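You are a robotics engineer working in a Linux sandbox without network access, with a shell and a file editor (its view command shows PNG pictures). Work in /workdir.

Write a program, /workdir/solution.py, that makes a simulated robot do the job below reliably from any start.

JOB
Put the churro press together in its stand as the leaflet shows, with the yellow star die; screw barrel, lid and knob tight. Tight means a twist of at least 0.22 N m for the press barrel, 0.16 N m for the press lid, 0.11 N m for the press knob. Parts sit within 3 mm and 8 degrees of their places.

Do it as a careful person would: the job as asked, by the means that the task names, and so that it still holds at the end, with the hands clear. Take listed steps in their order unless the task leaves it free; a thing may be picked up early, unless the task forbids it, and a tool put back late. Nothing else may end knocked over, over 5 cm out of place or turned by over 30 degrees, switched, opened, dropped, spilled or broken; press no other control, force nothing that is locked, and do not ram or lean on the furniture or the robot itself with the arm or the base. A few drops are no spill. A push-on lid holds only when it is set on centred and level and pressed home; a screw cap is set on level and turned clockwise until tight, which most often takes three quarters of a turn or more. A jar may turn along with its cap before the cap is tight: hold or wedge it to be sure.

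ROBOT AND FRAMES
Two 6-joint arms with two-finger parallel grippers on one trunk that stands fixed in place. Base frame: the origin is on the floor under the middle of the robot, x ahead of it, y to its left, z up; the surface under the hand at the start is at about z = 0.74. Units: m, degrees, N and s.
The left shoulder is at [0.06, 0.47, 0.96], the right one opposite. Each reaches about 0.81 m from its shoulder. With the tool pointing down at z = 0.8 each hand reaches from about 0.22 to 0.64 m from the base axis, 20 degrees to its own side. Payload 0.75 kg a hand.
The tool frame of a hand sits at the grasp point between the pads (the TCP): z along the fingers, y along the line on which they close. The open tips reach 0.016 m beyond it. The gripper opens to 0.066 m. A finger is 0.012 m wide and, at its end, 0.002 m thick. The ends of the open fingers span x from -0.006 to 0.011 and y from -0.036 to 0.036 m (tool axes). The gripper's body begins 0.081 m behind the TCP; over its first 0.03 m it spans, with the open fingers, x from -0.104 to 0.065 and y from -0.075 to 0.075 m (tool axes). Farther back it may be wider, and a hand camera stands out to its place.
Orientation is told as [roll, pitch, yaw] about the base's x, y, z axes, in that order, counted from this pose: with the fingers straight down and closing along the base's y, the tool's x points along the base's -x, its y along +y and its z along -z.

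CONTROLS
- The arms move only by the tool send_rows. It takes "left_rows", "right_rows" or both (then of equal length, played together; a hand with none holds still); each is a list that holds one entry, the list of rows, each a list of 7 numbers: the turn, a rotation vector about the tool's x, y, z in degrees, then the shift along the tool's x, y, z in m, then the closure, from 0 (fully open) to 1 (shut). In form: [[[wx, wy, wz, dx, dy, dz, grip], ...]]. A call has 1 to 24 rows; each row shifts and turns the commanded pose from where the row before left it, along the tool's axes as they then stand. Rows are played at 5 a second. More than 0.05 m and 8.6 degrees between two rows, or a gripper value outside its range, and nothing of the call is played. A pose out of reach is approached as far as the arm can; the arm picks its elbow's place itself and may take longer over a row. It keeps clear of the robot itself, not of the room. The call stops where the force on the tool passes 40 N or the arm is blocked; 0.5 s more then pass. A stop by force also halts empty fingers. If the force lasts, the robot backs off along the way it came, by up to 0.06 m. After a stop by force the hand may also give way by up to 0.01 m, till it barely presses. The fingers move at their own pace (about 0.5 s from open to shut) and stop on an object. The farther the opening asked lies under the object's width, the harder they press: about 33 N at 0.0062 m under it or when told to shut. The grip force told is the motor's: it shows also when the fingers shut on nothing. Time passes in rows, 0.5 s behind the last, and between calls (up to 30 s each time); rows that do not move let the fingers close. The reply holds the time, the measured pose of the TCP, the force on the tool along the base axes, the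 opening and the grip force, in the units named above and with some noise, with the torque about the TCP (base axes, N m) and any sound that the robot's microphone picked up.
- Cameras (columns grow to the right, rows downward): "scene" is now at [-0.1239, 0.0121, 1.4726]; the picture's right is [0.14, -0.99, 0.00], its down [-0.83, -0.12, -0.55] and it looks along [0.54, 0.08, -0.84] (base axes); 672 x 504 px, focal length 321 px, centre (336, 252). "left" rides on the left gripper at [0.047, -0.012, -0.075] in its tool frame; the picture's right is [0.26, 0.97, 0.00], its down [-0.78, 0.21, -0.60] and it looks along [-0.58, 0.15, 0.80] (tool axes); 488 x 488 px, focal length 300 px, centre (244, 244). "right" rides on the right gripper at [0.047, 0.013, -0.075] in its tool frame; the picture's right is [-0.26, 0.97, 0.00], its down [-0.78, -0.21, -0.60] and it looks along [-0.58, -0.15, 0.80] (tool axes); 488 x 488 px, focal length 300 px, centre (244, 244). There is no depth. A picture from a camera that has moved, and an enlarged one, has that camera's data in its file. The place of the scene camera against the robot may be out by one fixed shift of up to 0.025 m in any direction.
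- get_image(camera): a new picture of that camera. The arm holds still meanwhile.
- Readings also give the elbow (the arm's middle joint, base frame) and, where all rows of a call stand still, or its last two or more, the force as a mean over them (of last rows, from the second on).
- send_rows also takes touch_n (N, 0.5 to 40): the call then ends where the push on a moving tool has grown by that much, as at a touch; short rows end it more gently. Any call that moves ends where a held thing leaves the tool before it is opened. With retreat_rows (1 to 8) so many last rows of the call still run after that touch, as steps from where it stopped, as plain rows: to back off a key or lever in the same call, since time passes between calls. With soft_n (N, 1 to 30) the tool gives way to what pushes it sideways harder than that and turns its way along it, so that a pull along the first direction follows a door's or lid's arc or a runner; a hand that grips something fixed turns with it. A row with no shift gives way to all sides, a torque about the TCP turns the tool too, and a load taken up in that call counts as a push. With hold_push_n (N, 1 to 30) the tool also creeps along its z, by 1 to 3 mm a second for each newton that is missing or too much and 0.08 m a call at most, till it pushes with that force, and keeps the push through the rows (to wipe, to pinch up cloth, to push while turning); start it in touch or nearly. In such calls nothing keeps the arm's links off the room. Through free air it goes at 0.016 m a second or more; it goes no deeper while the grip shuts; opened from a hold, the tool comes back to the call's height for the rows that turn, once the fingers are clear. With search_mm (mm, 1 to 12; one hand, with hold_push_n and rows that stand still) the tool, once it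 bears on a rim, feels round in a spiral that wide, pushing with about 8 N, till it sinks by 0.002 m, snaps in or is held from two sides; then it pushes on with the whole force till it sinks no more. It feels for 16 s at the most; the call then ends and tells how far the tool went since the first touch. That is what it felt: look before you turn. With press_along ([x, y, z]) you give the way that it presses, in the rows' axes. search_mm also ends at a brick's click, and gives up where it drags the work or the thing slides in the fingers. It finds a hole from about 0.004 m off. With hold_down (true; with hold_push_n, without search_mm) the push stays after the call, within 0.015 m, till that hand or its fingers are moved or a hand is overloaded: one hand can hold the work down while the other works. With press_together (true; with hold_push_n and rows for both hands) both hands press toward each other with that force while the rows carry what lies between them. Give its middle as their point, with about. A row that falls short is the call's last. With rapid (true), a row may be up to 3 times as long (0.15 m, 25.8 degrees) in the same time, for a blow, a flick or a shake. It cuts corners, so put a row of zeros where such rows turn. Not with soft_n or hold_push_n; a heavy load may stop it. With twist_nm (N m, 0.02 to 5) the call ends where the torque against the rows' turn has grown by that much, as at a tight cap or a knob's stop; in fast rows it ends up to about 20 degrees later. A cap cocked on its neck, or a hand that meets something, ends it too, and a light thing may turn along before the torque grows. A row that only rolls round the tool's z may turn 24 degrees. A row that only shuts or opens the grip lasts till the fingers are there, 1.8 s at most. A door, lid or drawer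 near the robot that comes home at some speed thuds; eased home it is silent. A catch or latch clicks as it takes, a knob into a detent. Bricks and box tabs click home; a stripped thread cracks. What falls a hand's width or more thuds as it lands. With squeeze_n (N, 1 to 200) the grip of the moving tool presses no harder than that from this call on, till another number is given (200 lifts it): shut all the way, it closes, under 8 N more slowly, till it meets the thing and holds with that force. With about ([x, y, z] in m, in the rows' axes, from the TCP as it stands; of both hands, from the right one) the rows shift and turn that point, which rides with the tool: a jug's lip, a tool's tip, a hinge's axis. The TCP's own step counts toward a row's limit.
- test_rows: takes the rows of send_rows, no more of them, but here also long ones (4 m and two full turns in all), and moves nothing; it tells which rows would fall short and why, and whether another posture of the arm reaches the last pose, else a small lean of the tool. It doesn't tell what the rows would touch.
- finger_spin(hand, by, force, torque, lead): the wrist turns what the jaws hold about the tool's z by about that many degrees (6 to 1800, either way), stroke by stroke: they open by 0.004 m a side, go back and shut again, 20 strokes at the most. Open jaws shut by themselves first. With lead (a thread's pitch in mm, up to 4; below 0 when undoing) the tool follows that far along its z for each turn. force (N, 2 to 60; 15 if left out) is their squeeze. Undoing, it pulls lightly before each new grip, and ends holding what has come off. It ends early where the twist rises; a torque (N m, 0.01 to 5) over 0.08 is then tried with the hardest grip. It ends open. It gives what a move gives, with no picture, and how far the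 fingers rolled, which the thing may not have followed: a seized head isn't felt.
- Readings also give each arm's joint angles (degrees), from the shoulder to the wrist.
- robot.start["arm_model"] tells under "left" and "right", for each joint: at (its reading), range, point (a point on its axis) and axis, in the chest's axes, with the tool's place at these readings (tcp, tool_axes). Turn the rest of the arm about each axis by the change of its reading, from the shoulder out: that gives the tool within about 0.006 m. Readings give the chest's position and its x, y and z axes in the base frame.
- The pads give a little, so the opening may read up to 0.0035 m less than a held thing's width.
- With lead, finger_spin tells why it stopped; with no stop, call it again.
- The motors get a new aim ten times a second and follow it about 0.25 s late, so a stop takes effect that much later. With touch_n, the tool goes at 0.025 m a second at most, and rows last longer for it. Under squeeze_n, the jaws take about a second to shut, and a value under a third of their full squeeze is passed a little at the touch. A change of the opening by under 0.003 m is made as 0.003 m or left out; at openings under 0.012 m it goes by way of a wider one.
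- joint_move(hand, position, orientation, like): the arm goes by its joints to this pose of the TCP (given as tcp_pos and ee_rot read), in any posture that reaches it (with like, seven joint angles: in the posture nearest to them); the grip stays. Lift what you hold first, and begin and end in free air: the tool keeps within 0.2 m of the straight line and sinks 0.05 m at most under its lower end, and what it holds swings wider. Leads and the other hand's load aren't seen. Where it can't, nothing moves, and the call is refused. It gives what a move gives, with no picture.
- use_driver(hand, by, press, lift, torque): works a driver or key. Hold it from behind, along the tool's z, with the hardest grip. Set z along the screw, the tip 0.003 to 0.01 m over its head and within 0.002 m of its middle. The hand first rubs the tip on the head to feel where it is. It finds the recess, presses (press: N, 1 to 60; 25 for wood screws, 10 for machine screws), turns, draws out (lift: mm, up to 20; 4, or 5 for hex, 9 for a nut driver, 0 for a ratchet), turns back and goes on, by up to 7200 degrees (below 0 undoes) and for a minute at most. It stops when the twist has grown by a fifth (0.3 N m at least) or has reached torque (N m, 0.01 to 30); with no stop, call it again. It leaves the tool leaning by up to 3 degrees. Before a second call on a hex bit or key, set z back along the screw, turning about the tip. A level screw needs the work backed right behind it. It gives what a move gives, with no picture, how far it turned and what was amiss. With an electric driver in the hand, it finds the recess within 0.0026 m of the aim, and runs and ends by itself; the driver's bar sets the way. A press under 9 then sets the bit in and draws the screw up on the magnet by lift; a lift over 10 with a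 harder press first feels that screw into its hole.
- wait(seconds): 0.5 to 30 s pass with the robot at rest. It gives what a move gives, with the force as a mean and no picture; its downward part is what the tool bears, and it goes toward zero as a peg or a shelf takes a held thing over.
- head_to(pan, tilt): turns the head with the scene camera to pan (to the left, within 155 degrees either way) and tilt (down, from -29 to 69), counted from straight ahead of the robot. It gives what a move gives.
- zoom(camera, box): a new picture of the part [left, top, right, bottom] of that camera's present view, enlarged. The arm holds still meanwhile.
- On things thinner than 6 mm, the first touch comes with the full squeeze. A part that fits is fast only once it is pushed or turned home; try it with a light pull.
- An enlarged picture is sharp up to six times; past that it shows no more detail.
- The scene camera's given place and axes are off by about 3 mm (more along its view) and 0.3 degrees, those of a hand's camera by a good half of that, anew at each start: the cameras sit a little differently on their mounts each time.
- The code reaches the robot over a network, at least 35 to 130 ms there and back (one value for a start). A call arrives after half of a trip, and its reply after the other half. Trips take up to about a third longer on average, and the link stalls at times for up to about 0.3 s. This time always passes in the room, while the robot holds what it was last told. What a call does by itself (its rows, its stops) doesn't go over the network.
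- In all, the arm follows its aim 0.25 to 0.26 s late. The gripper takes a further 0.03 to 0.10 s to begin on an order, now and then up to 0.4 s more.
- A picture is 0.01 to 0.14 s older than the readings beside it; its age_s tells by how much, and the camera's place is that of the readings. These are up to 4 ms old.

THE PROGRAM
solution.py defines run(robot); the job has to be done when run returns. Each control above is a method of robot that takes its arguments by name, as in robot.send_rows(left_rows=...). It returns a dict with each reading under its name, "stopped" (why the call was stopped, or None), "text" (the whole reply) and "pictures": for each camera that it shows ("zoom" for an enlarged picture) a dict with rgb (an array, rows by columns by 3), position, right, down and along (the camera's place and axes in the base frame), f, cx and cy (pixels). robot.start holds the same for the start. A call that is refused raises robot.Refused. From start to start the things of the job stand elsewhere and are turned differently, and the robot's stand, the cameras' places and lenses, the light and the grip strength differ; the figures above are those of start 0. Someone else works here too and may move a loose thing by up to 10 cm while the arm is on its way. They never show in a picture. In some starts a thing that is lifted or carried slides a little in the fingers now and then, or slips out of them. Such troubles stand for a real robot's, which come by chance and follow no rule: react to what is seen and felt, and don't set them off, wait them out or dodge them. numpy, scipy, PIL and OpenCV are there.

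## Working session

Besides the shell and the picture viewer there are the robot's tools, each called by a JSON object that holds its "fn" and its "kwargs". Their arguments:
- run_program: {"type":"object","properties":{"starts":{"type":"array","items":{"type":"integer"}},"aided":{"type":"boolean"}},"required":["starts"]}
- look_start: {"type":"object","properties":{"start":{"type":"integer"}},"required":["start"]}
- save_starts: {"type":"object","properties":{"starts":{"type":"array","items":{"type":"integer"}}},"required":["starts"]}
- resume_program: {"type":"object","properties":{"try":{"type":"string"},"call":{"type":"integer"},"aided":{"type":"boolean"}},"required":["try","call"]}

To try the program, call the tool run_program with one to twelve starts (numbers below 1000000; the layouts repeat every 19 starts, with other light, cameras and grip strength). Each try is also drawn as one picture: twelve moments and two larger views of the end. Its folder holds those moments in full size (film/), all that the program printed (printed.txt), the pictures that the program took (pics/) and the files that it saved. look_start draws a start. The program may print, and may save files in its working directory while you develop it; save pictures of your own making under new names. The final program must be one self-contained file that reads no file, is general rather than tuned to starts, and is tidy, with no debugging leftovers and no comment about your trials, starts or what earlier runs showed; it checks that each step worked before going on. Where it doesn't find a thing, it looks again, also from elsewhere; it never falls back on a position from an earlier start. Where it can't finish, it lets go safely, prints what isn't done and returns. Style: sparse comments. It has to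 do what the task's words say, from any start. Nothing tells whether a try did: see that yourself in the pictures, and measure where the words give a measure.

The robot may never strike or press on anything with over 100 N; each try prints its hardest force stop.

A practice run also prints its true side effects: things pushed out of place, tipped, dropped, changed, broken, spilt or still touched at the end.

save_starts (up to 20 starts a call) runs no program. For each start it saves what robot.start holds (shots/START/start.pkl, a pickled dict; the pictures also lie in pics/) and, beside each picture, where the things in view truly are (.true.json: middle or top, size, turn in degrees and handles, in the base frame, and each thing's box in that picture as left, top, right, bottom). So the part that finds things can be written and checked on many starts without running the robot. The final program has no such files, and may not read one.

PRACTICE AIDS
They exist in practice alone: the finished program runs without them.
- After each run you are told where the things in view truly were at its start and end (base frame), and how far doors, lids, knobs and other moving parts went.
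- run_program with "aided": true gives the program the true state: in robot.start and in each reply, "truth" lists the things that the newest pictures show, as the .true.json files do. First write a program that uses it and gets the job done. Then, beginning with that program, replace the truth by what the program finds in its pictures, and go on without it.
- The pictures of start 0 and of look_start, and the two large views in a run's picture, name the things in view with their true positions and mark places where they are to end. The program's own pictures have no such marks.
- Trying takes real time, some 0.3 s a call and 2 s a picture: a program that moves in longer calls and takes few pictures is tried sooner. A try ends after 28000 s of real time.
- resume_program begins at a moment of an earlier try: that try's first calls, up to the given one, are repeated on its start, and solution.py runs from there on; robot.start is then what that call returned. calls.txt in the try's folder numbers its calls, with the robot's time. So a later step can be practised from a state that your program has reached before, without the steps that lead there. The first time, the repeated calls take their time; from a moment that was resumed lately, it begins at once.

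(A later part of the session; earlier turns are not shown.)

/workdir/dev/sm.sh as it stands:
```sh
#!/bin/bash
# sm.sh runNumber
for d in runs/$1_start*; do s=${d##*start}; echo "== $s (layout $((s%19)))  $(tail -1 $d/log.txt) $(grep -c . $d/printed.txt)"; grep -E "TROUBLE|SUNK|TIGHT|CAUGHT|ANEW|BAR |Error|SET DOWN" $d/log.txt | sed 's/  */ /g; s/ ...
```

{"fn": "run_program", "kwargs": {"starts": [76,86,58,59,60,64,66,71,72,73], "aided": true}}

```text
start 76: the program ran to its end; ended at 1840 s after 1440 calls; force stops 0; side effects: none; picture: runs/028_start76/film.png
truly, at the start (base frame, m): press stand middle [0.506, 0.087, 0.765], turned 68.0 degrees; nozzle ring middle [0.483, 0.27, 0.758], turned -90.0 degrees; star die middle [0.495, 0.436, 0.759], turned 73.0 degrees; sealing ring middle [0.483, 0.38, 0.756], turned -90.0 degrees; press piston middle [0.445, -0.316, 0.838], turned -177.0 degrees; handle bar middle [0.388, -0.11, 0.754], turned -90.0 degrees; press barrel middle [0.488, -0.065, 0.811], turned -90.0 degrees; press lid middle [0.483, -0.15, 0.757], turned -90.0 degrees; press knob middle [0.551, -0.167, 0.753], turned -34.0 degrees; barrel tray middle [0.438, -0.15, 0.749], turned -90.0 degrees; flat die middle [0.393, 0.25, 0.758], turned -90.0 degrees; nozzle tray middle [0.438, 0.33, 0.749], turned -90.0 degrees
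truly, at the end (base frame, m): press stand middle [0.296, 0.112, 0.765], turned 68.0 degrees; nozzle ring middle [0.296, 0.113, 0.792], turned -173.0 degrees; handle bar middle [0.297, 0.113, 0.97], turned 68.0 degrees; press barrel middle [0.296, 0.113, 0.861], turned 57.0 degrees; press lid middle [0.296, 0.113, 0.929], turned 101.0 degrees; press knob middle [0.297, 0.113, 0.991], turned -42.0 degrees; round die middle [0.393, 0.411, 0.758], turned -90.0 degrees; nozzle tray middle [0.438, 0.331, 0.749], turned -90.0 degrees; flat die middle [0.393, 0.251, 0.758], turned -90.0 degrees
Trying again: the piston does not go into its place.
Trying again: the lid is not where it was.
The press is assembled.

start 86: the program ran to its end; ended at 1558 s after 1169 calls; force stops 0; side effects: none; picture: runs/028_start86/film.png
truly, at the start (base frame, m): press stand middle [0.341, 0.147, 0.765], turned -69.0 degrees; nozzle ring middle [0.383, 0.32, 0.758], turned -90.0 degrees; star die middle [0.293, 0.38, 0.758], turned -90.0 degrees; sealing ring middle [0.383, 0.43, 0.756], turned -90.0 degrees; press piston middle [0.208, -0.12, 0.838], turned -11.0 degrees; handle bar middle [0.226, 0.018, 0.748], turned -89.0 degrees; press barrel middle [0.317, -0.01, 0.768], turned 172.0 degrees; press lid middle [0.383, -0.1, 0.757], turned -90.0 degrees; press knob middle [0.42, -0.216, 0.759], turned 155.0 degrees; barrel tray middle [0.338, -0.1, 0.749], turned -90.0 degrees; flat die middle [0.293, 0.3, 0.758], turned -90.0 degrees; nozzle tray middle [0.338, 0.38, 0.749], turned -90.0 degrees; round die middle [0.293, 0.46, 0.758], turned -90.0 degrees; churro press leaflet middle [0.638, 0.14, 0.873], turned -90.0 degrees
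truly, at the end (base frame, m): press stand middle [0.298, 0.144, 0.765], turned -72.0 degrees; nozzle ring middle [0.298, 0.144, 0.792], turned -135.0 degrees; star die middle [0.297, 0.145, 0.783], turned -123.0 degrees; sealing ring middle [0.298, 0.145, 0.794], turned -138.0 degrees; handle bar middle [0.298, 0.145, 0.97], turned 109.0 degrees; press barrel middle [0.298, 0.144, 0.861], turned 51.0 degrees; press lid middle [0.298, 0.144, 0.929], turned 59.0 degrees; press knob middle [0.299, 0.145, 0.991], turned 123.0 degrees; round die middle [0.293, 0.464, 0.758], turned -90.0 degrees; nozzle tray middle [0.339, 0.385, 0.749], turned -90.0 degrees; flat die middle [0.294, 0.305, 0.758], turned -90.0 degrees; yellow t-shirt middle [0.591, 0.618, 0.777], its own corners (two of the hem, then the upper outer ends) [[0.588, 0.622, 0.769], [0.597, 0.613, 0.746], [0.613, 0.687, 0.746], [0.602, 0.538, 0.766]], the middle of its top edge [0.653, 0.622, 0.75], 21% lying open
Trying again: the bar is not where it was.
Trying again: something is in the way of the left hand.
Trying again: the fingers missed the bar.
Trying again: the fingers missed the bar.
The press is assembled.

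start 58: the program ran to its end; ended at 1474 s after 1177 calls; force stops 0; side effects: none; picture: runs/028_start58/film.png
truly, at the start (base frame, m): press stand middle [0.458, 0.028, 0.765], turned -96.0 degrees; nozzle ring middle [0.472, 0.235, 0.758], turned -54.0 degrees; star die middle [0.305, 0.298, 0.749], turned 177.0 degrees; sealing ring middle [0.483, 0.33, 0.756], turned -90.0 degrees; press piston middle [0.557, -0.294, 0.838], turned 165.0 degrees; handle bar middle [0.403, -0.188, 0.754], turned 61.0 degrees; press barrel middle [0.491, -0.102, 0.811], turned 19.0 degrees; press lid middle [0.499, -0.204, 0.757], turned 58.0 degrees; press knob middle [0.33, -0.34, 0.753], turned 135.0 degrees; flat die middle [0.393, 0.2, 0.758], turned -90.0 degrees; barrel tray middle [0.438, -0.2, 0.749], turned -90.0 degrees; nozzle tray middle [0.438, 0.28, 0.749], turned -90.0 degrees; round die middle [0.393, 0.36, 0.758], turned -90.0 degrees; churro press leaflet middle [0.731, 0.042, 0.873], turned -82.0 degrees
truly, at the end (base frame, m): 
Trying again: the piston does not go into its place.
Trying again: the lid is not where it was.
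Trying again: no arm can bring the knob.
Trying again: no arm can bring the knob.
Trying again: no arm can bring the knob.
Trying again: no arm can bring the knob.
Trying again: no arm can bring the knob.
Stopped: no arm can bring the knob. Not done: fit the knob, square the bar.

start 59: the program ran to its end; ended at 1351 s after 1056 calls; force stops 2, the hardest at 40 N; side effects: none; picture: runs/028_start59/film.png
truly, at the start (base frame, m): press stand middle [0.484, -0.013, 0.765], turned -95.0 degrees; nozzle ring middle [0.475, 0.132, 0.758], turned 82.0 degrees; star die middle [0.311, 0.27, 0.749], turned 45.0 degrees; sealing ring middle [0.483, 0.28, 0.756], turned -90.0 degrees; press piston middle [0.529, -0.418, 0.838], turned 57.0 degrees; handle bar middle [0.388, -0.21, 0.754], turned -90.0 degrees; press barrel middle [0.445, -0.16, 0.811], turned -32.0 degrees; press lid middle [0.421, -0.437, 0.751], turned 103.0 degrees; press knob middle [0.327, -0.32, 0.753], turned 85.0 degrees; flat die middle [0.393, 0.15, 0.758], turned -90.0 degrees; nozzle tray middle [0.438, 0.23, 0.749], turned -90.0 degrees; round die middle [0.393, 0.31, 0.758], turned -90.0 degrees; barrel tray middle [0.438, -0.25, 0.749], turned -90.0 degrees; churro press leaflet middle [0.735, -0.02, 0.873], turned -96.0 degrees
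truly, at the end (base frame, m): press stand middle [0.281, -0.052, 0.765], turned -96.0 degrees; nozzle ring middle [0.281, -0.052, 0.792], turned 82.0 degrees; star die middle [0.282, -0.053, 0.783], turned -21.0 degrees; sealing ring middle [0.282, -0.052, 0.794], turned -39.0 degrees; handle bar middle [0.282, -0.052, 0.97], turned 85.0 degrees; press barrel middle [0.281, -0.052, 0.861], turned 118.0 degrees; press lid middle [0.281, -0.052, 0.929], turned -56.0 degrees; press knob middle [0.282, -0.051, 0.991], turned 26.0 degrees; round die middle [0.393, 0.31, 0.758], turned -90.0 degrees; barrel tray middle [0.436, -0.256, 0.749], turned -89.0 degrees; nozzle tray middle [0.438, 0.23, 0.749], turned -90.0 degrees
Trying again: the right arm was stopped.
Trying again: the right arm was stopped.
The press is assembled.

start 60: the program ran to its end; ended at 1364 s after 1050 calls; force stops 0; side effects: none; picture: runs/028_start60/film.png
truly, at the start (base frame, m): press stand middle [0.329, -0.011, 0.765], turned -3.0 degrees; nozzle ring middle [0.452, 0.164, 0.758], turned 47.0 degrees; star die middle [0.343, 0.23, 0.758], turned -90.0 degrees; sealing ring middle [0.433, 0.28, 0.756], turned -90.0 degrees; press piston middle [0.424, -0.428, 0.838], turned -12.0 degrees; handle bar middle [0.338, -0.21, 0.754], turned -90.0 degrees; press barrel middle [0.444, -0.146, 0.811], turned -69.0 degrees; press lid middle [0.292, -0.417, 0.751], turned 98.0 degrees; press knob middle [0.479, -0.425, 0.753], turned -166.0 degrees; flat die middle [0.343, 0.15, 0.758], turned -90.0 degrees; nozzle tray middle [0.388, 0.23, 0.749], turned -90.0 degrees; barrel tray middle [0.388, -0.25, 0.749], turned -90.0 degrees; round die middle [0.343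, 0.31, 0.758], turned -90.0 degrees; churro press leaflet middle [0.687, -0.044, 0.873], turned -92.0 degrees
truly, at the end (base frame, m): press stand middle [0.283, -0.051, 0.765], turned -3.0 degrees; nozzle ring middle [0.283, -0.052, 0.792], turned -64.0 degrees; star die middle [0.283, -0.053, 0.783], turned -138.0 degrees; sealing ring middle [0.282, -0.052, 0.794], turned -46.0 degrees; handle bar middle [0.283, -0.052, 0.97], turned -2.0 degrees; press barrel middle [0.283, -0.052, 0.861], turned 83.0 degrees; press lid middle [0.283, -0.052, 0.929], turned -85.0 degrees; press knob middle [0.283, -0.052, 0.991], turned -128.0 degrees; round die middle [0.343, 0.31, 0.758], turned -90.0 degrees; barrel tray middle [0.388, -0.254, 0.749], turned -89.0 degrees; nozzle tray middle [0.388, 0.23, 0.749], turned -90.0 degrees
The press is assembled.

start 64: the program ran to its end; ended at 1310 s after 1064 calls; force stops 0; side effects: none; picture: runs/028_start64/film.png
truly, at the start (base frame, m): press stand middle [0.294, 0.042, 0.765], turned -76.0 degrees; nozzle ring middle [0.383, 0.22, 0.758], turned -90.0 degrees; star die middle [0.254, 0.284, 0.755], turned -82.0 degrees; sealing ring middle [0.383, 0.33, 0.756], turned -90.0 degrees; press piston middle [0.217, -0.378, 0.838], turned -133.0 degrees; handle bar middle [0.288, -0.16, 0.754], turned -90.0 degrees; press barrel middle [0.402, -0.172, 0.768], turned 79.0 degrees; press lid middle [0.424, -0.384, 0.751], turned 105.0 degrees; press knob middle [0.227, -0.297, 0.753], turned -85.0 degrees; flat die middle [0.293, 0.2, 0.758], turned -90.0 degrees; barrel tray middle [0.338, -0.2, 0.749], turned -90.0 degrees; churro press leaflet middle [0.637, 0.028, 0.873], turned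 -92.0 degrees; nozzle tray middle [0.338, 0.28, 0.749], turned -90.0 degrees; round die middle [0.293, 0.36, 0.758], turned -90.0 degrees
truly, at the end (base frame, m): press stand middle [0.282, 0.066, 0.765], turned -74.0 degrees; nozzle ring middle [0.282, 0.066, 0.792], turned -75.0 degrees; press piston middle [0.281, 0.067, 0.89], turned 135.0 degrees; handle bar middle [0.288, -0.16, 0.754], turned -90.0 degrees; press barrel middle [0.282, 0.066, 0.861], turned 68.0 degrees; press lid middle [0.424, -0.384, 0.751], turned 105.0 degrees; press knob middle [0.227, -0.297, 0.753], turned -85.0 degrees; round die middle [0.292, 0.362, 0.758], turned -90.0 degrees; nozzle tray middle [0.337, 0.283, 0.749], turned -90.0 degrees; yellow t-shirt middle [0.591, 0.518, 0.777], its own corners (two of the hem, then the upper outer ends) [[0.588, 0.522, 0.769], [0.597, 0.513, 0.746], [0.613, 0.587, 0.746], [0.602, 0.438, 0.766]], the middle of its top edge [0.653, 0.522, 0.75], 21% lying open; flat die middle [0.292, 0.202, 0.758], turned -90.0 degrees; white wash basket middle [0.598, 0.525, 0.78], turned 0.0 degrees; barrel tray middle [0.338, -0.2, 0.749], turned -90.0 degrees
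truly, parts that move: front door knob turns from 0 (shut) to 55 (open) degrees: -0 at the start, -0 to -0 on the way, -0 at the end
Trying again: the stand is not where it was.
Trying again: the piston does not go into its place.
Trying again: no arm can bring the lid.
Trying again: no arm can bring the lid.
Trying again: no arm can bring the lid.
Trying again: no arm can bring the lid.
Trying again: no arm can bring the lid.
Stopped: no arm can bring the lid. Not done: fit the lid, fit the bar, fit the knob, square the bar.

start 66: the program ran to its end; ended at 1826 s after 1387 calls; force stops 0; side effects: none; picture: runs/028_start66/film.png
truly, at the start (base frame, m): press stand middle [0.411, 0.098, 0.765], turned 86.0 degrees; nozzle ring middle [0.472, 0.307, 0.758], turned -13.0 degrees; star die middle [0.372, 0.346, 0.756], turned 134.0 degrees; sealing ring middle [0.483, 0.38, 0.756], turned -90.0 degrees; press piston middle [0.363, -0.307, 0.838], turned 71.0 degrees; handle bar middle [0.386, -0.118, 0.754], turned -87.0 degrees; press barrel middle [0.453, -0.061, 0.768], turned -114.0 degrees; press lid middle [0.476, -0.17, 0.757], turned -132.0 degrees; press knob middle [0.445, -0.292, 0.753], turned 40.0 degrees; flat die middle [0.393, 0.25, 0.758], turned -90.0 degrees; nozzle tray middle [0.438, 0.33, 0.749], turned -90.0 degrees; barrel tray middle [0.438, -0.15, 0.749], turned -90.0 degrees; round die middle [0.393, 0.41, 0.758], turned -90.0 degrees
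truly, at the end (base frame, m): press stand middle [0.322, 0.135, 0.765], turned 87.0 degrees; nozzle ring middle [0.322, 0.135, 0.792], turned -35.0 degrees; star die middle [0.323, 0.135, 0.783], turned 113.0 degrees; press piston middle [0.322, 0.134, 0.89], turned -17.0 degrees; handle bar middle [0.321, 0.134, 0.97], turned -92.0 degrees; press barrel middle [0.322, 0.135, 0.861], turned 90.0 degrees; press lid middle [0.322, 0.135, 0.929], turned 41.0 degrees; press knob middle [0.271, 0.003, 0.753], turned 75.0 degrees; round die middle [0.394, 0.413, 0.758], turned -91.0 degrees; nozzle tray middle [0.438, 0.332, 0.749], turned -91.0 degrees; flat die middle [0.392, 0.252, 0.758], turned -91.0 degrees
Trying again: the piston does not go into its place.
Trying again: the right arm finds no clear way.
Trying again: the left arm finds no clear way.
Trying again: the left arm finds no clear way.
Trying again: the right arm finds no clear way.
Trying again: the right arm finds no clear way.
Stopped: the right arm finds no clear way. Not done: fit the knob, square the bar.

start 71: the program ran to its end; ended at 1316 s after 1013 calls; force stops 0; side effects: none; picture: runs/028_start71/film.png
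truly, at the start (base frame, m): press stand middle [0.474, -0.012, 0.765], turned 92.0 degrees; nozzle ring middle [0.426, 0.169, 0.758], turned -91.0 degrees; star die middle [0.404, 0.343, 0.755], turned -2.0 degrees; sealing ring middle [0.428, 0.279, 0.756], turned -91.0 degrees; press piston middle [0.269, -0.294, 0.838], turned 43.0 degrees; handle bar middle [0.338, -0.21, 0.754], turned -90.0 degrees; press barrel middle [0.443, -0.181, 0.811], turned 83.0 degrees; press lid middle [0.454, -0.273, 0.757], turned -171.0 degrees; press knob middle [0.359, -0.416, 0.753], turned 118.0 degrees; flat die middle [0.336, 0.15, 0.758], turned -91.0 degrees; nozzle tray middle [0.382, 0.229, 0.749], turned -91.0 degrees; barrel tray middle [0.388, -0.25, 0.749], turned -90.0 degrees; round die middle [0.338, 0.31, 0.758], turned -91.0 degrees; churro press leaflet middle [0.683, -0.021, 0.873], turned -88.0 degrees
truly, at the end (base frame, m): press stand middle [0.285, -0.041, 0.765], turned 92.0 degrees; nozzle ring middle [0.284, -0.041, 0.792], turned -28.0 degrees; star die middle [0.284, -0.041, 0.783], turned -34.0 degrees; sealing ring middle [0.285, -0.041, 0.794], turned -67.0 degrees; press piston middle [0.284, -0.041, 0.89], turned -120.0 degrees; handle bar middle [0.284, -0.042, 0.97], turned 93.0 degrees; press barrel middle [0.284, -0.041, 0.861], turned -151.0 degrees; press lid middle [0.284, -0.041, 0.929], turned 24.0 degrees; press knob middle [0.284, -0.041, 0.991], turned 116.0 degrees; round die middle [0.339, 0.312, 0.758], turned -90.0 degrees; barrel tray middle [0.388, -0.25, 0.749], turned -90.0 degrees; nozzle tray middle [0.383, 0.232, 0.749], turned -90.0 degrees
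The press is assembled.

start 72: the program ran to its end; ended at 616 s after 432 calls; force stops 1, the hardest at 60 N; side effects: none; picture: runs/028_start72/film.png
truly, at the start (base frame, m): press stand middle [0.504, 0.001, 0.765], turned -81.0 degrees; nozzle ring middle [0.494, 0.212, 0.758], turned 95.0 degrees; star die middle [0.385, 0.23, 0.758], turned -90.0 degrees; sealing ring middle [0.475, 0.279, 0.756], turned -90.0 degrees; press piston middle [0.51, -0.424, 0.838], turned 179.0 degrees; handle bar middle [0.388, -0.21, 0.754], turned -90.0 degrees; press barrel middle [0.469, -0.174, 0.768], turned -148.0 degrees; press lid middle [0.371, -0.432, 0.751], turned -16.0 degrees; press knob middle [0.278, -0.313, 0.753], turned 152.0 degrees; barrel tray middle [0.438, -0.25, 0.749], turned -90.0 degrees; flat die middle [0.384, 0.15, 0.758], turned -90.0 degrees; nozzle tray middle [0.43, 0.229, 0.749], turned -90.0 degrees; round die middle [0.385, 0.31, 0.758], turned -90.0 degrees
truly, at the end (base frame, m): press stand middle [0.282, -0.051, 0.765], turned -77.0 degrees; nozzle ring middle [0.281, -0.051, 0.792], turned -18.0 degrees; star die middle [0.281, -0.052, 0.783], turned -110.0 degrees; sealing ring middle [0.281, -0.052, 0.794], turned -51.0 degrees; press piston middle [0.51, -0.424, 0.838], turned 179.0 degrees; handle bar middle [0.388, -0.21, 0.754], turned -90.0 degrees; press barrel middle [0.219, 0.046, 0.778], turned 46.0 degrees; press lid middle [0.371, -0.432, 0.751], turned -16.0 degrees; press knob middle [0.278, -0.313, 0.753], turned 152.0 degrees; round die middle [0.385, 0.31, 0.758], turned -90.0 degrees; barrel tray middle [0.438, -0.25, 0.749], turned -90.0 degrees; nozzle tray middle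 [0.43, 0.229, 0.749], turned -90.0 degrees
truly, parts that move: left hall console drawer slides from 0 (shut) to 125 (open) mm: 0 at the start, 0 to 0 on the way, 0 at the end
Trying again: the right arm was stopped.
Trying again: the barrel is not where it was.
Trying again: the left arm was stopped.
Trying again: the barrel is not where it was.
Trying again: the barrel is not where it was.
Stopped: the barrel is not where it was. Not done: fit the barrel, fit the piston, fit the lid, fit the bar, fit the knob, square the bar.

start 73: the program ran to its end; ended at 1514 s after 1139 calls; force stops 0; side effects: none; picture: runs/028_start73/film.png
truly, at the start (base frame, m): press stand middle [0.46, 0.046, 0.765], turned -88.0 degrees; nozzle ring middle [0.476, 0.254, 0.758], turned -1.0 degrees; star die middle [0.322, 0.311, 0.75], turned -53.0 degrees; sealing ring middle [0.482, 0.326, 0.756], turned -90.0 degrees; press piston middle [0.517, -0.383, 0.838], turned -6.0 degrees; handle bar middle [0.402, -0.166, 0.754], turned 50.0 degrees; press barrel middle [0.491, -0.17, 0.768], turned 95.0 degrees; press lid middle [0.412, -0.386, 0.751], turned -123.0 degrees; press knob middle [0.494, -0.248, 0.759], turned -110.0 degrees; flat die middle [0.393, 0.196, 0.758], turned -90.0 degrees; nozzle tray middle [0.437, 0.276, 0.749], turned -90.0 degrees; round die middle [0.392, 0.356, 0.758], turned -90.0 degrees; churro press leaflet middle [0.68, 0.04, 0.873], turned -91.0 degrees; barrel tray middle [0.438, -0.2, 0.749], turned -90.0 degrees
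truly, at the end (base frame, m): press stand middle [0.281, 0.081, 0.765], turned -89.0 degrees; nozzle ring middle [0.28, 0.081, 0.792], turned 30.0 degrees; star die middle [0.28, 0.082, 0.783], turned -77.0 degrees; sealing ring middle [0.281, 0.082, 0.794], turned -141.0 degrees; handle bar middle [0.282, 0.081, 0.97], turned 92.0 degrees; press barrel middle [0.28, 0.081, 0.861], turned 7.0 degrees; press lid middle [0.28, 0.081, 0.929], turned -43.0 degrees; press knob middle [0.281, 0.081, 0.991], turned 148.0 degrees; round die middle [0.393, 0.361, 0.758], turned -91.0 degrees; nozzle tray middle [0.436, 0.281, 0.749], turned -91.0 degrees; flat die middle [0.39, 0.201, 0.758], turned -91.0 degrees
Trying again: the die is not where it was.
Trying again: the right arm was stopped.
The press is assembled.
```

```bash
cd /workdir; dev/sm.sh 028 | cut -c1-1100
```

```text
== 58 (layout 1)  1177  1474 END cpu 79 8
154 ring -0.1;210 die 0.7;257 seal 1.7;298 relay;347 barrel -0.4;444 TIGHT barrel;503 piston 67.7;532 piston 65.6;565 piston 67.4;592 piston 73.2;622 piston 66.0;656 piston 65.2;686 piston 68.5;687 !! the piston does not go into its place @ mount:1789 > insert:1651;705 relay;778 piston -2.8;794 !! the lid is not where it was @pick>hover;833 relay;901 lid -0.1;983 TIGHT lid;1041 bar -0.3;1081 relay;1122 relay;1129 !! no arm can bring the knob @fetch>plan;1143 !! no arm can bring the knob @fetch>plan;1151 !! no arm can bring the knob @fetch>plan;1159 !! no arm can bring the knob @fetch>plan;1167 !! no arm can bring the knob @fetch>plan;1175 !! no arm can bring the knob @fetch>plan;
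== 59 (layout 2)  1056  1351 END cpu 56 3
84 !! the right arm was stopped @shift>play;112 !! the right arm was stopped @shift>play;208 ring 1.0;259 die 0.4;310 seal 0.5;359 barrel 0.2;439 TIGHT barrel;514 piston -4.0;590 lid -0.1;683 TIGHT lid;743 bar -3.0;793 knob 1.5;797 CAUGHT True;997 TIGHT knob;1009 BAR askew -89.1;1031 BAR askew 9.4;1052 BAR askew 0.2;
== 60 (layout 3)  1050  1364 END cpu 52 1
144 ring 9.0;171 ring 0.6;222 die 0.9;265 seal 0.3;314 barrel -0.4;419 TIGHT barrel;500 piston -2.8;580 lid -0.3;667 TIGHT lid;729 bar -3.7;784 knob -0.0;788 CAUGHT True;995 TIGHT knob;1006 BAR askew 50.4;1027 BAR askew 5.6;1046 BAR askew 0.9;
== 64 (layout 7)  1064  1310 END cpu 77 8
33 !! the stand is not where it was @ prepare:1503 > calibrate:1273;160 ring -0.5;214 die 0.6;258 seal 0.3;300 relay;345 barrel 0.3;425 TIGHT barrel;484 piston 69.5;514 piston 65.0;546 piston 64.5;579 piston 57.7;609 piston 68.3;641 piston 58.8;673 piston 52.5;674 !! the piston does not go into its place @ mount:1789 > insert:1651;689 relay;753 piston 16.4;794 piston 14.8;836 piston 14.2;877 piston 20.1;916 piston 28.6;954 piston 19.3;1009 piston -4.4;1022 !! no arm can bring the lid @fetch>plan;1030 !! no arm can bring the lid @fetch>plan;1038 !! no arm can bring the lid @fetch>plan;1046 !! no arm can bring the lid @fetch>plan;1054 !! no arm can bring the lid @fetch>plan;1062 !! no arm can bring the lid @fetch>plan;
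== 66 (layout 9)  1387  1826 END cpu 127 7
148 ring 0.0;198 die -0.1;246 seal 1.1;292 relay;339 barrel 0.1;417 TIGHT barrel;476 piston 64.4;509 piston 60.7;541 piston 76.2;572 piston 64.9;602 piston 74.7;635 piston 75.2;663 piston 86.6;664 !! the piston does not go into its place @ mount:1789 > insert:1651;684 relay;754 piston -2.6;801 relay;869 lid -0.4;972 TIGHT lid;1020 bar 25.8;1055 bar -0.2;1102 relay;1102 !! the right arm finds no clear way @travel>route;1116 !! the left arm finds no clear way @travel>route;1125 !! the left arm finds no clear way @travel>route;1170 relay;1209 relay;1209 !! the right arm finds no clear way @travel>route;1254 relay;1294 relay;1294 !! the right arm finds no clear way @travel>route;1340 relay;1380 relay;1380 !! the right arm finds no clear way @travel>route;
== 71 (layout 14)  1013  1316 END cpu 51 1
158 ring 0.6;213 die 0.7;260 seal 1.2;310 barrel -3.1;396 TIGHT barrel;472 piston -3.0;550 lid -0.2;639 TIGHT lid;699 bar -3.0;752 knob -0.1;756 CAUGHT True;953 TIGHT knob;965 BAR askew -87.2;989 BAR askew 9.7;1009 BAR askew 0.7;
== 72 (layout 15)   432   616 END cpu 76 6
156 ring 0.2;206 die 1.2;250 seal 1.3;295 relay;342 barrel 6.8;357 !! the right arm was stopped @line_up>play;375 !! the barrel is not where it was @pick>hover;389 !! the left arm was stopped @follow>play;401 !! the barrel is not where it was @pick>hover;415 !! the barrel is not where it was @pick>hover;429 !! the barrel is not where it was @pick>hover;
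== 73 (layout 16)  1139  1514 END cpu 74 3
22 !! the die is not where it was @ prepare:1503 > calibrate:1273;168 ring -0.3;216 die 0.1;259 seal 0.3;303 relay;346 barrel 0.1;428 TIGHT barrel;504 piston -3.1;547 relay;612 lid 0.0;692 TIGHT lid;720 !! the right arm was stopped @follow>play;771 bar 26.0;804 bar -0.2;846 relay;890 knob 1.8;894 CAUGHT True;1080 TIGHT knob;1091 BAR askew -46.8;1114 BAR askew 13.1;1133 BAR askew 0.2;
== 76 (layout 0)  1440  1840 END cpu 72 3
156 ring 0.3;207 die 0.9;254 seal 1.9;302 relay;346 barrel 0.3;434 TIGHT barrel;495 piston 51.9;527 piston 59.0;561 piston 57.6;597 piston 48.5;633 piston 48.5;668 piston 52.0;704 piston 48.7;705 !! the piston does not go into its place @ mount:1789 > insert:1651;717 relay;757 piston 128.0;774 piston 128.9;824 piston -3.1;840 !! the lid is not where it was @pick>hover;878 relay;947 lid 0.0;1029 TIGHT lid;1088 bar -2.8;1129 relay;1176 knob -0.0;1180 CAUGHT True;1378 TIGHT knob;1389 BAR askew -68.6;1413 BAR askew 10.9;1433 BAR askew 0.3;
== 86 (layout 10)  1169  1558 END cpu 96 5
57 !! the bar is not where it was @ prepare:1503 > calibrate:1273;153 ring -0.3;200 die -0.1;248 seal 1.4;294 relay;338 barrel 0.4;421 TIGHT barrel;498 piston -4.0;539 relay;555 !! something is in the way of the left hand @take_hold>seize;624 lid 0.0;709 TIGHT lid;734 !! the fingers missed the bar @take_hold>seize;763 !! the fingers missed the bar @take_hold>seize;830 bar -2.9;870 relay;916 knob 3.9;920 CAUGHT True;1110 TIGHT knob;1121 BAR askew -28.2;1143 BAR askew 16.8;1163 BAR askew 0.8;
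```

```bash
cd /workdir && cat dev/lg.sh; dev/lg.sh 028_start58 452 504 150; grep "PLAN piston" runs/028_start*/log.txt | cut -c1-150
```

```text
#!/bin/bash
# lg.sh run from to
awk -v a=$2 -v b=$3 '$1>=a && $1<=b' runs/$1/log.txt | sed 's/  */ /g; s/ @ .*> \([a-z_]*:[0-9]* > [a-z_]*\):[0-9]*$/ @ \1/; s/score //; s/share /sh /; s/lean/L/; s/yaw/Y/; s/^ \([0-9]*\) [0-9]*/\1/' | cut -c1-${4:-150}
454 see stand scene 0.97 sh 0.52 chi 0.1 [ 0.01 0.03 0.08 0.08 -0.03 0.01] (282.1 93.8 740.1 L 0.1 Y 85)
454 see tray scene 0.92 sh 0.97 chi 0.7 [-0.47 1.35 0.62 -0.24 -0.57 -0.45] (433.8 288.5 740.6 L 0.6 Y 89)
454 see second tray scene 0.86 sh 0.99 chi 0.2 [-1.03 0.57 1.69 -0.04 -0.41 -0.09] (435.1 -195.6 741.7 L 0.4 Y 90)
454 see piston scene 0.82 sh 0.95 chi 0.0 [ 0.12 -0.05 -0.11 0.00 0.00 0.00] (554.2 -288.8 743.8 L 1.0 Y 0)
454 see lid scene 0.93 sh 1.00 chi 0.0 [-0.24 0.08 0.32 -0.03 -0.06 -0.00] (497.6 -200.0 746.4 L 0.2 Y -0)
454 see bar scene 0.99 sh 1.00 chi 0.0 [-0.23 0.09 0.32 0.03 0.05 -0.02] (401.9 -184.4 746.2 L 0.1 Y 61)
454 see green die scene 0.95 sh 1.00 chi 9.2 [ 0.67 0.84 -0.81 0.04 -0.11 0.00] (392.0 209.5 744.6 L 0.2 Y -0)
454 see white die scene 0.99 sh 1.00 chi 11.3 [ 0.39 1.00 -0.65 0.04 -0.04 0.00] (392.1 368.6 748.0 L 0.1 Y -0)
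454 see piston holder scene 0.79 sh 1.00 chi 0.0 [-0.83 0.37 0.83 0.41 0.96 -0.00] (486.2 -280.5 746.5 L 1.2 Y 0)
454 see die holder scene 0.96 sh 1.00 chi 0.7 [-0.49 1.23 0.68 0.09 -0.20 -0.00] (383.8 285.6 754.5 L 0.2 Y -0)
454 see knob scene 0.85 sh 1.00 chi 0.1 [ 1.07 -0.84 -1.67 -0.15 -0.19 0.00] (331.0 -337.6 738.4 L 1.4 Y 0)
454 PLAN piston right tilt 45 cost 2.0 (direct 2.0, first 0.0 last 0.4) False
456 travel right [ -1. 31. 77. 41. 79. -106.] miss [ 0.07 0.04 0.17 -0.45 -0.07 0.28]
457 see piston right 0.80 sh 0.53 chi 26.1 [ 2.78 -1.96 -4.06 1.04 0.88 0.01] (556.9 -290.7 739.8 L 0.7 Y -0)
457 PICK piston (557.2 -290.0 740.4 L 0.7 Y 0) TRUE@457 [0.557, -0.294, 0.838] y165 t0
459 line up [-0.01 0.16 0.68 0.45 -0.08 -0.12]
460 line up [ 1.00 -1.45 1.79 0.46 -0.24 -0.15]
461 lower [ 0.67 7.25 -8.56 0.46 -0.04 -0.13] pushed 0.2 [5.2, -1.7, 7.3]
462 lower [ 0.86 5.56 -4.12 0.48 -0.35 -0.08] pushed 0.0 [-2.1, -2.2, 4.9]
463 lower [ 0.52 3.08 -2.11 0.49 -0.29 -0.10] pushed 0.0 [-1.8, -1.4, 4.9]
464 lower [ 0.49 0.39 0.61 0.51 -0.38 -0.05] pushed 0.0 [-1.4, -1.0, 3.9]
465 lower [ 0.62 1.00 -0.62 0.51 -0.39 -0.15] pushed 0.0 [-4.7, -1.6, 5.0]
466 lower [ 0.61 0.80 0.47 0.42 -0.55 -0.08] pushed 0.0 [-4.9, -2.2, 3.7]
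467 CLOSED piston 9.5 32.8 [ 0.59 0.30 0.55 0.32 -0.55 -0.08]
469 see piston scene 0.74 sh 0.94 chi 0.7 [-0.78 0.44 0.07 0.02 -0.10 -0.05] (552.3 -290.1 774.1 L 0.4 Y 0)
469 in hand piston 9.5 (-100.3 -1.2 -114.1 L 44.7 Y -90) TRUE@469 [0.553, -0.294, 0.872] y165 t1
471 travel right [ 73. 22. 64. -18. 53. 22.] miss [ 0.2 1.25 -0.74 -0.14 0.8 0.31]
472 see stand scene 0.96 sh 0.52 chi 0.1 [ 0.03 -0.00 -0.03 0.04 -0.02 0.03] (282.0 93.7 740.0 L 0.1 Y 85)
472 hidden stand right
473 see barrel scene 0.91 sh 0.67 chi 0.3 [-0.04 -0.12 0.29 0.07 -0.01 0.00] (281.9 93.7 796.2 L 0.1 Y -164)
473 hidden barrel right
474 see piston right 0.95 sh 0.18 chi 15.8 [-1.79 0.64 0.42 0.99 0.26 -0.11] (278.6 94.1 939.1 L 0.7 Y -35)
475 see piston scene 0.84 sh 0.52 chi 8.9 [ 0.14 0.90 1.15 0.64 -0.01 -0.06] (279.9 95.1 940.3 L 0.6 Y -35)
475 in hand piston 9.5 (-99.1 -0.3 -114.0 L 44.3 Y -90) TRUE@475 [0.283, 0.093, 1.037] y130 t1
477 line up [ 1.04 0.79 8.68 1.23 -0.33 -0.04]
478 line up [-0.17 -0.49 1.39 0.94 -0.41 -0.02]
479 line up [ 0.71 0.52 2.06 0.24 -0.08 0.22]
480 line up [-0.86 0.17 1.72 0.14 -0.03 0.23]
481 line up [-0.12 0.16 0.53 0.15 -0.03 0.21]
482 lower [ 0.07 0.44 -0.15 0.23 -0.08 0.24] pushed 0.0 [8.3, 25.3, 7.2]
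483 lower [ 0.11 0.40 -9.34 0.23 -0.09 0.27] pushed 0.0 [8.3, 25.8, 7.5]
484 lower [-0.27 0.74 -8.11 0.27 -0.03 0.35] pushed 0.0 [7.9, 26.0, 6.9]
485 lower [-0.27 0.04 -8.03 0.15 -0.04 0.39] pushed 1.4 [7.5, 23.7, 6.8]
486 lower [-0.19 -0.06 -6.85 0.15 -0.04 0.31] pushed 1.4 [7.1, 24.7, 6.5]
487 lower [-0.01 0.42 -3.53 0.23 -0.09 0.34] pushed 0.0 [8.6, 26.2, 6.1]
488 lower [-0.16 0.11 -3.54 0.15 -0.04 0.34] pushed 1.5 [7.3, 23.0, 6.8]
489 lower [-0.23 -0.38 -2.74 0.07 0.01 0.36] pushed 2.0 [8.4, 24.1, 6.5]
490 lower [-0.34 -0.47 -2.24 0.07 0.01 0.37] pushed 2.8 [7.0, 23.7, 7.0]
491 lower [-0.27 -0.03 -0.64 0.07 0.00 0.39] pushed 2.2 [7.3, 23.5, 5.9]
492 lower [-0.20 -0.10 0.87 0.07 0.00 0.40] pushed 0.9 [6.8, 24.1, 6.1]
493 lower [-0.09 0.48 -103.29 0.16 -0.06 0.57] pushed 0.0 [8.6, 23.8, 5.8]
494 lower [-0.39 0.98 -97.29 0.19 0.01 0.51] pushed 0.0 [8.3, 24.0, 5.2]
495 lower [-0.29 0.81 -92.48 0.08 -0.01 0.69] pushed 0.0 [7.6, 21.8, 5.1]
496 lower [-0.57 1.11 -87.59 0.00 0.04 0.76] pushed 0.0 [7.3, 22.7, 5.3]
497 lower [-0.39 1.63 -82.48 0.01 0.04 0.81] pushed 0.0 [7.6, 22.1, 4.3]
498 lower [-0.64 1.62 -76.91 -0.17 0.15 0.79] pushed 0.0 [7.1, 22.7, 4.2]
499 lower [-0.41 1.43 -72.23 -0.36 0.19 0.89] pushed 0.0 [7.6, 18.6, 3.9]
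500 lower [-0.47 0.14 -68.70 -0.62 0.35 0.75] pushed 1.4 [5.2, 16.8, 4.7]
501 lower [-0.12 0.94 -63.34 -0.74 0.34 0.75] pushed 0.4 [4.4, 16.6, 3.6]
502 lower [-0.79 -0.00 -61.67 -1.02 0.44 0.92] pushed 4.3 [3.5, 13.5, 5.4]
503 lower [-1.10 -0.67 -58.65 -1.32 0.54 0.91] pushed 6.3 [4.1, 11.0, 6.2]
503 SUNK piston left 67.7 (0.7 -1.0 128.7 L 1.4 Y -121)
runs/028_start58/log.txt: 454   636 PLAN piston right tilt 45 cost 2.0 (direct 2.0, first 0.0 last 0.4) False
runs/028_start58/log.txt: 713   916 PLAN piston left tilt 15 cost 0.5 (direct 0.5, first 0.0 last 0.4) False
runs/028_start59/log.txt: 449   609 PLAN piston right tilt 15 cost 0.6 (direct 0.6, first 0.0 last 0.5) False
runs/028_start60/log.txt: 429   581 PLAN piston right tilt 15 cost 0.5 (direct 0.5, first 0.0 last 0.5) False
runs/028_start64/log.txt: 435   647 PLAN piston right tilt 45 cost 1.8 (direct 1.8, first 0.0 last 0.5) False
runs/028_start64/log.txt: 697   933 PLAN piston right tilt 30 cost 1.9 (direct 1.9, first 0.0 last 0.5) False
runs/028_start66/log.txt: 427   578 PLAN piston right tilt 60 cost 3.2 (direct 3.2, first 0.0 last 0.4) False
runs/028_start66/log.txt: 692   875 PLAN piston left tilt 30 cost 1.2 (direct 1.2, first 0.0 last 0.4) False
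runs/028_start71/log.txt: 406   563 PLAN piston right tilt 15 cost 0.7 (direct 0.7, first 0.0 last 0.6) False
runs/028_start73/log.txt: 438   611 PLAN piston right tilt 45 cost 1.9 (direct 1.9, first 0.0 last 0.4) False
runs/028_start76/log.txt: 444   614 PLAN piston right tilt 45 cost 2.2 (direct 2.2, first 0.0 last 0.4) False
runs/028_start76/log.txt: 725   923 PLAN piston left tilt 30 cost 0.9 (direct 0.9, first 0.1 last 0.4) False
runs/028_start86/log.txt: 431   597 PLAN piston left tilt 30 cost 1.0 (direct 1.0, first 0.1 last 0.4) False
```

```bash
cd /workdir && dev/lg.sh 028_start64 742 753 130; echo; dev/lg.sh 028_start76 738 792 130 | grep -v "hidden" | awk '!/lower/ || NR%2==0'
```

```text
742 lower [-0.53 0.91 -53.47 -0.16 -0.13 1.00] pushed 0.2 [9.1, 22.2, 5.3]
743 lower [-0.42 1.15 -46.97 -0.16 -0.13 1.04] pushed 0.0 [8.5, 22.2, 5.0]
744 lower [-1.06 0.73 -43.48 -0.33 -0.03 1.18] pushed 1.5 [8.0, 20.3, 4.5]
745 lower [-1.06 0.71 -38.79 -0.42 0.02 1.11] pushed 1.4 [7.6, 18.5, 4.8]
746 lower [-0.55 -0.51 -34.60 -0.67 0.16 1.26] pushed 1.9 [6.2, 16.1, 4.2]
747 lower [-0.15 0.53 -28.80 -0.67 0.17 1.30] pushed 0.4 [7.0, 16.3, 4.4]
748 lower [-0.40 -0.00 -24.93 -0.88 0.19 1.38] pushed 1.3 [6.2, 15.1, 4.7]
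749 lower [-0.25 -0.32 -21.05 -1.06 0.29 1.42] pushed 2.3 [5.7, 12.3, 4.6]
750 lower [-0.20 -0.57 -16.79 -1.27 0.32 1.40] pushed 2.8 [4.8, 11.9, 5.0]
751 lower [-0.65 -0.69 -13.20 -1.41 0.49 1.39] pushed 4.1 [3.3, 8.9, 5.9]
752 lower [-0.27 -0.48 -9.22 -1.53 0.47 1.47] pushed 4.9 [3.5, 8.6, 5.4]
753 lower [-0.97 -1.79 -7.39 -1.88 0.66 1.40] pushed 8.5 [1.7, 4.8, 7.3]
753 SUNK piston left 16.4 (1.3 -1.3 77.4 L 2.0 Y 164)

739 lower [ 0.23 0.08 -0.05 -0.27 -0.03 -0.16] pushed 0.0 [-11.3, 12.5, 2.4]
740 CLOSED piston 9.7 22.0 [-0.17 0.08 -0.06 -0.35 0.13 -0.15]
742 see piston scene 0.89 sh 0.65 chi 16.6 [ 1.55 -1.58 2.41 -0.33 -1.55 -0.08] (466.8 35.3 775.0 L 1.4 Y -45)
742 in hand piston 9.7 (-68.4 -0.0 -135.6 L 29.1 Y 17) TRUE@742 [0.46, 0.036, 0.871] y140 t1
743 travel left [-57. -5. 95. 4. 65. -5.] miss [ 0.02 -0.04 1.55 -0.05 -0.93 -0.11]
744 see stand scene 0.95 sh 0.53 chi 0.1 [-0.11 -0.00 0.18 0.01 -0.02 0.05] (302.5 112.7 740.2 L 0.0 Y 68)
745 see barrel scene 0.90 sh 0.67 chi 0.4 [-0.16 0.09 0.03 0.04 -0.00 0.00] (302.6 112.9 796.1 L 0.2 Y 132)
746 see piston left 0.94 sh 0.33 chi 54.6 [ 0.80 -1.39 2.69 -1.16 -0.89 0.02] (301.2 113.8 941.8 L 0.9 Y -37)
747 see piston scene 0.89 sh 0.66 chi 19.0 [-0.28 -2.08 -2.16 0.27 -0.47 0.05] (300.9 111.7 939.6 L 1.1 Y -37)
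747 in hand piston 9.7 (-65.7 -0.4 -138.0 L 27.5 Y 17) TRUE@747 [0.295, 0.113, 1.034] y148 t1
749 line up [ 0.53 -1.48 6.54 -0.17 -0.03 -0.07]
750 line up [ 3.21 -2.72 7.12 -0.78 -0.38 0.11]
751 line up [-0.38 -0.56 1.38 -0.25 -0.11 -0.35]
753 lower [-0.56 -0.68 -10.11 -0.24 -0.11 -0.45] pushed 0.0 [0.9, -0.1, 6.7]
755 lower [-1.28 0.16 -8.07 -0.09 0.01 -0.46] pushed 1.0 [2.5, -2.3, 9.0]
757 lower [-3.03 3.09 -7.96 0.39 0.38 -0.28] pushed 3.9 [6.5, -8.6, 15.3]
757 SUNK piston left 128.0 (-1.7 -3.8 189.0 L 0.5 Y -105)
759 travel left [-56. -4. 93. 3. 68. -5.] miss [ 0.01 -0.07 1.09 -0.06 -0.98 -0.12]
760 see stand scene 0.96 sh 0.53 chi 0.0 [-0.12 -0.01 0.19 0.00 -0.02 0.04] (302.5 112.7 740.2 L 0.0 Y 68)
761 see barrel scene 0.90 sh 0.68 chi 0.3 [-0.11 0.08 0.00 0.03 -0.01 0.00] (302.7 112.9 796.1 L 0.2 Y 132)
762 variants 0.00 -> 0.00 sh 0.00
762 see barrel left 0.00 sh 0.00 chi 0.0 [ 0.00 0.00 0.00 0.00 0.00 0.00] (302.8 112.8 796.1 L 0.2 Y 132)
763 see piston left 0.95 sh 0.35 chi 51.6 [ 1.19 -1.23 2.26 -1.02 -0.32 0.03] (303.1 111.5 944.9 L 1.1 Y -37)
764 see piston scene 0.88 sh 0.66 chi 8.3 [-0.47 -1.25 -0.97 0.31 -0.44 0.04] (302.7 110.2 943.9 L 1.0 Y -37)
764 in hand piston 9.7 (-63.2 -0.3 -139.1 L 26.4 Y 17) TRUE@764 [0.298, 0.112, 1.038] y147 t1
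766 line up [ 0.05 1.10 3.95 0.25 0.19 0.31]
767 line up [ 2.40 -4.96 6.91 -0.70 -0.54 -0.06]
768 line up [-0.50 0.40 0.93 0.04 0.13 -0.01]
770 lower [ 0.02 -0.21 -9.67 0.04 0.12 -0.02] pushed 0.0 [9.9, -14.8, 5.4]
772 lower [-0.56 0.62 -9.16 0.28 0.31 0.07] pushed 2.3 [8.4, -13.2, 7.8]
774 lower [-0.75 0.35 -8.92 0.68 0.61 0.05] pushed 4.9 [7.6, -12.5, 9.0]
774 SUNK piston left 128.9 (-0.1 -0.7 189.9 L 0.9 Y -105)
776 travel left [-56. -3. 91. 3. 69. -5.] miss [-0.08 -0.35 0.77 -0.03 -0.84 -0.15]
777 see stand scene 0.96 sh 0.53 chi 0.0 [-0.09 -0.00 0.17 0.02 -0.02 0.04] (302.5 112.7 740.2 L 0.0 Y 68)
778 see barrel scene 0.89 sh 0.69 chi 0.1 [-0.12 0.04 -0.05 0.01 0.02 0.00] (302.7 112.8 796.1 L 0.1 Y 132)
779 variants 0.00 -> 0.00 sh 0.00
779 see barrel left 0.00 sh 0.00 chi 0.0 [ 0.00 0.00 0.00 0.00 0.00 0.00] (302.8 112.8 796.1 L 0.2 Y 132)
780 see piston left 0.90 sh 0.38 chi 60.6 [ 1.31 -1.65 1.83 -0.95 -0.37 0.01] (303.5 109.9 948.6 L 1.4 Y -37)
781 see piston scene 0.88 sh 0.66 chi 26.3 [-0.71 -1.57 -2.76 0.27 -0.61 0.05] (302.8 108.4 945.8 L 1.6 Y -37)
781 in hand piston 9.7 (-61.0 -0.5 -142.4 L 25.2 Y 16) TRUE@781 [0.297, 0.111, 1.04] y147 t1
783 line up [-0.88 1.28 0.61 0.42 0.25 -0.01]
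784 line up [ 1.60 -3.61 6.10 -0.41 -0.16 -0.07]
785 line up [-0.26 0.56 3.30 -0.41 -0.16 -0.06]
787 lower [-0.23 -0.33 -9.49 -0.46 -0.09 -0.11] pushed 0.0 [9.1, -15.8, 6.8]
789 lower [ 0.11 -0.70 -7.27 -0.54 -0.15 -0.01] pushed 0.1 [9.1, -14.7, 6.3]
791 lower [-0.03 -0.11 -5.43 -0.33 -0.10 0.02] pushed 0.7 [9.0, -13.0, 5.8]
```

```bash
cd /workdir && cat dev/mont.py; python3 - <<'EOF'
import cv2,numpy as np
d='runs/028_start76/fit/'
ims=[cv2.imread(d+f) for f in ('0746_left_piston.jpg','0747_scene_piston.jpg','0780_left_piston.jpg')]
ims=[cv2.resize(i,(int(i.shape[1]*560/i.shape[0]),560)) for i in ims]
cv2.imwrite('/tmp/a.jpg',np.hstack(ims))
EOF
grep -h -E "see piston|in hand piston|SUNK piston" runs/028_start{58,66}/log.txt | sed 's/  */ /g' | awk '$1>460 && $1<700' | grep -E "in hand|right" | cut -c1-120 | head -36
```

```text
import sys
from PIL import Image, ImageDraw
def mont(files,out,cols=2,scale=1.0,label=True):
    ims=[Image.open(f).convert('RGB') if isinstance(f,str) else Image.fromarray(f) for f in files]
    ims=[i.resize((int(i.width*scale),int(i.height*scale)),Image.LANCZOS) for i in ims]
    w=max(i.width for i in ims);h=max(i.height for i in ims)
    rows=(len(ims)+cols-1)//cols
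    M=Image.new('RGB',(w*cols,h*rows))
    for k,i in enumerate(ims):
        if label and isinstance(files[k],str):
            p=files[k].split('/'); ImageDraw.Draw(i).text((2,2),(p[-3]+' ' if len(p)>2 else '')+p[-1][:-4],fill=(0,255,255))
        M.paste(i,((k%cols)*w,(k//cols)*h))
    M.save(out)
if __name__=='__main__':
    mont(sys.argv[4:],sys.argv[1],int(sys.argv[2]),float(sys.argv[3]))
 469 659 in hand piston 9.5 (-100.3 -1.2 -114.1 lean 44.7 yaw -90) TRUE@469 [0.553, -0.294, 0.872] y165 t1
 474 666 see piston right score 0.95 share 0.18 chi 15.8 [-1.79 0.64 0.42 0.99 0.26 -0.11] (278.6 94.1 939.1 lean 0.7 ya
 475 666 in hand piston 9.5 (-99.1 -0.3 -114.0 lean 44.3 yaw -90) TRUE@475 [0.283, 0.093, 1.037] y130 t1
 508 702 see piston right score 0.94 share 0.18 chi 14.0 [-1.53 0.14 0.24 0.80 0.32 -0.03] (279.3 93.9 947.2 lean 1.0 ya
 509 702 in hand piston 9.5 (-98.9 0.0 -113.9 lean 44.1 yaw -90) TRUE@509 [0.283, 0.09, 1.044] y131 t1
 537 730 see piston right score 0.94 share 0.18 chi 8.3 [-1.15 -0.34 0.17 0.52 0.29 -0.02] (280.6 92.6 940.1 lean 0.9 ya
 538 730 in hand piston 9.5 (-98.8 0.2 -113.9 lean 43.9 yaw -90) TRUE@538 [0.284, 0.092, 1.037] y145 t1
 570 764 see piston right score 0.89 share 0.18 chi 5.7 [-0.97 -0.39 0.11 0.42 0.16 -0.01] (281.2 93.3 947.5 lean 0.4 ya
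 571 764 in hand piston 9.5 (-98.7 0.4 -113.9 lean 43.9 yaw -90) TRUE@571 [0.284, 0.091, 1.044] y146 t1
 597 789 see piston right score 0.93 share 0.18 chi 3.7 [-0.75 -0.37 0.08 0.35 0.13 -0.00] (281.0 93.4 946.5 lean 0.2 ya
 598 789 in hand piston 9.5 (-98.7 0.4 -113.9 lean 43.8 yaw -90) TRUE@598 [0.284, 0.092, 1.043] y146 t0
 627 819 see piston right score 0.93 share 0.18 chi 1.2 [-0.11 -0.53 0.01 0.23 -0.08 0.00] (282.5 93.4 948.5 lean 0.3 ya
 628 819 in hand piston 9.9 (-98.7 0.4 -113.9 lean 43.8 yaw -90) TRUE@628 [0.285, 0.092, 1.045] y146 t0
 661 854 see piston right score 0.90 share 0.18 chi 2.8 [ 0.24 -0.65 -0.00 0.14 -0.19 0.01] (282.5 93.3 946.7 lean 0.3 y
 662 854 in hand piston 9.9 (-98.7 0.3 -113.9 lean 43.7 yaw -90) TRUE@662 [0.285, 0.092, 1.043] y146 t0
 690 889 see piston right score 0.92 share 0.18 chi 6.4 [ 0.58 -0.84 0.00 0.08 -0.26 0.01] (433.3 65.1 771.2 lean 0.5 ya
 481 645 see piston right score 0.43 share 0.14 chi 6.5 [-2.10 -3.37 -0.25 -0.04 0.16 -0.01] (316.6 128.2 946.4 lean 0.5
 482 645 in hand piston 10.1 (143.5 -0.9 -91.1 lean 58.7 yaw -93) TRUE@482 [0.326, 0.136, 1.038] y-155 t2
 514 679 see piston right score 0.80 share 0.16 chi 10.1 [-6.05 -14.30 -2.24 -4.34 3.32 0.11] (312.1 116.6 945.0 lean 5.
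 515 679 in hand piston 10.1 (145.1 -0.5 -92.8 lean 59.3 yaw -93) TRUE@515 [0.324, 0.135, 1.041] y-156 t2
 546 712 see piston right score 0.84 share 0.16 chi 1.9 [ 0.15 -1.63 -0.27 -0.29 0.46 -0.01] (318.6 131.2 947.5 lean 0.5
 547 712 in hand piston 10.1 (145.5 -0.4 -93.0 lean 59.4 yaw -93) TRUE@547 [0.323, 0.136, 1.044] y-155 t1
 577 746 see piston right score 0.80 share 0.16 chi 1.4 [ 0.84 -0.48 0.35 0.10 0.04 -0.01] (319.1 132.5 946.5 lean 0.5 y
 578 746 in hand piston 10.1 (145.6 -0.3 -93.0 lean 59.5 yaw -93) TRUE@578 [0.322, 0.136, 1.043] y-156 t1
 607 776 see piston right score 0.85 share 0.16 chi 1.3 [ 0.61 -0.38 -0.23 -0.03 0.10 -0.01] (319.5 131.3 947.7 lean 0.3
 608 776 in hand piston 10.1 (145.7 -0.2 -93.0 lean 59.5 yaw -93) TRUE@608 [0.323, 0.135, 1.045] y-156 t1
 640 807 see piston right score 0.82 share 0.16 chi 0.7 [ 0.31 -0.40 -0.29 -0.05 0.16 -0.01] (319.2 131.9 948.1 lean 0.5
 641 807 in hand piston 10.1 (145.6 -0.1 -93.1 lean 59.5 yaw -93) TRUE@641 [0.323, 0.136, 1.045] y-156 t1
 669 850 see piston right score 0.87 share 0.12 chi 1663.1 [-52.77 22.99 10.25 7.68 18.55 -0.13] (220.5 -121.1 781.4 lea
```

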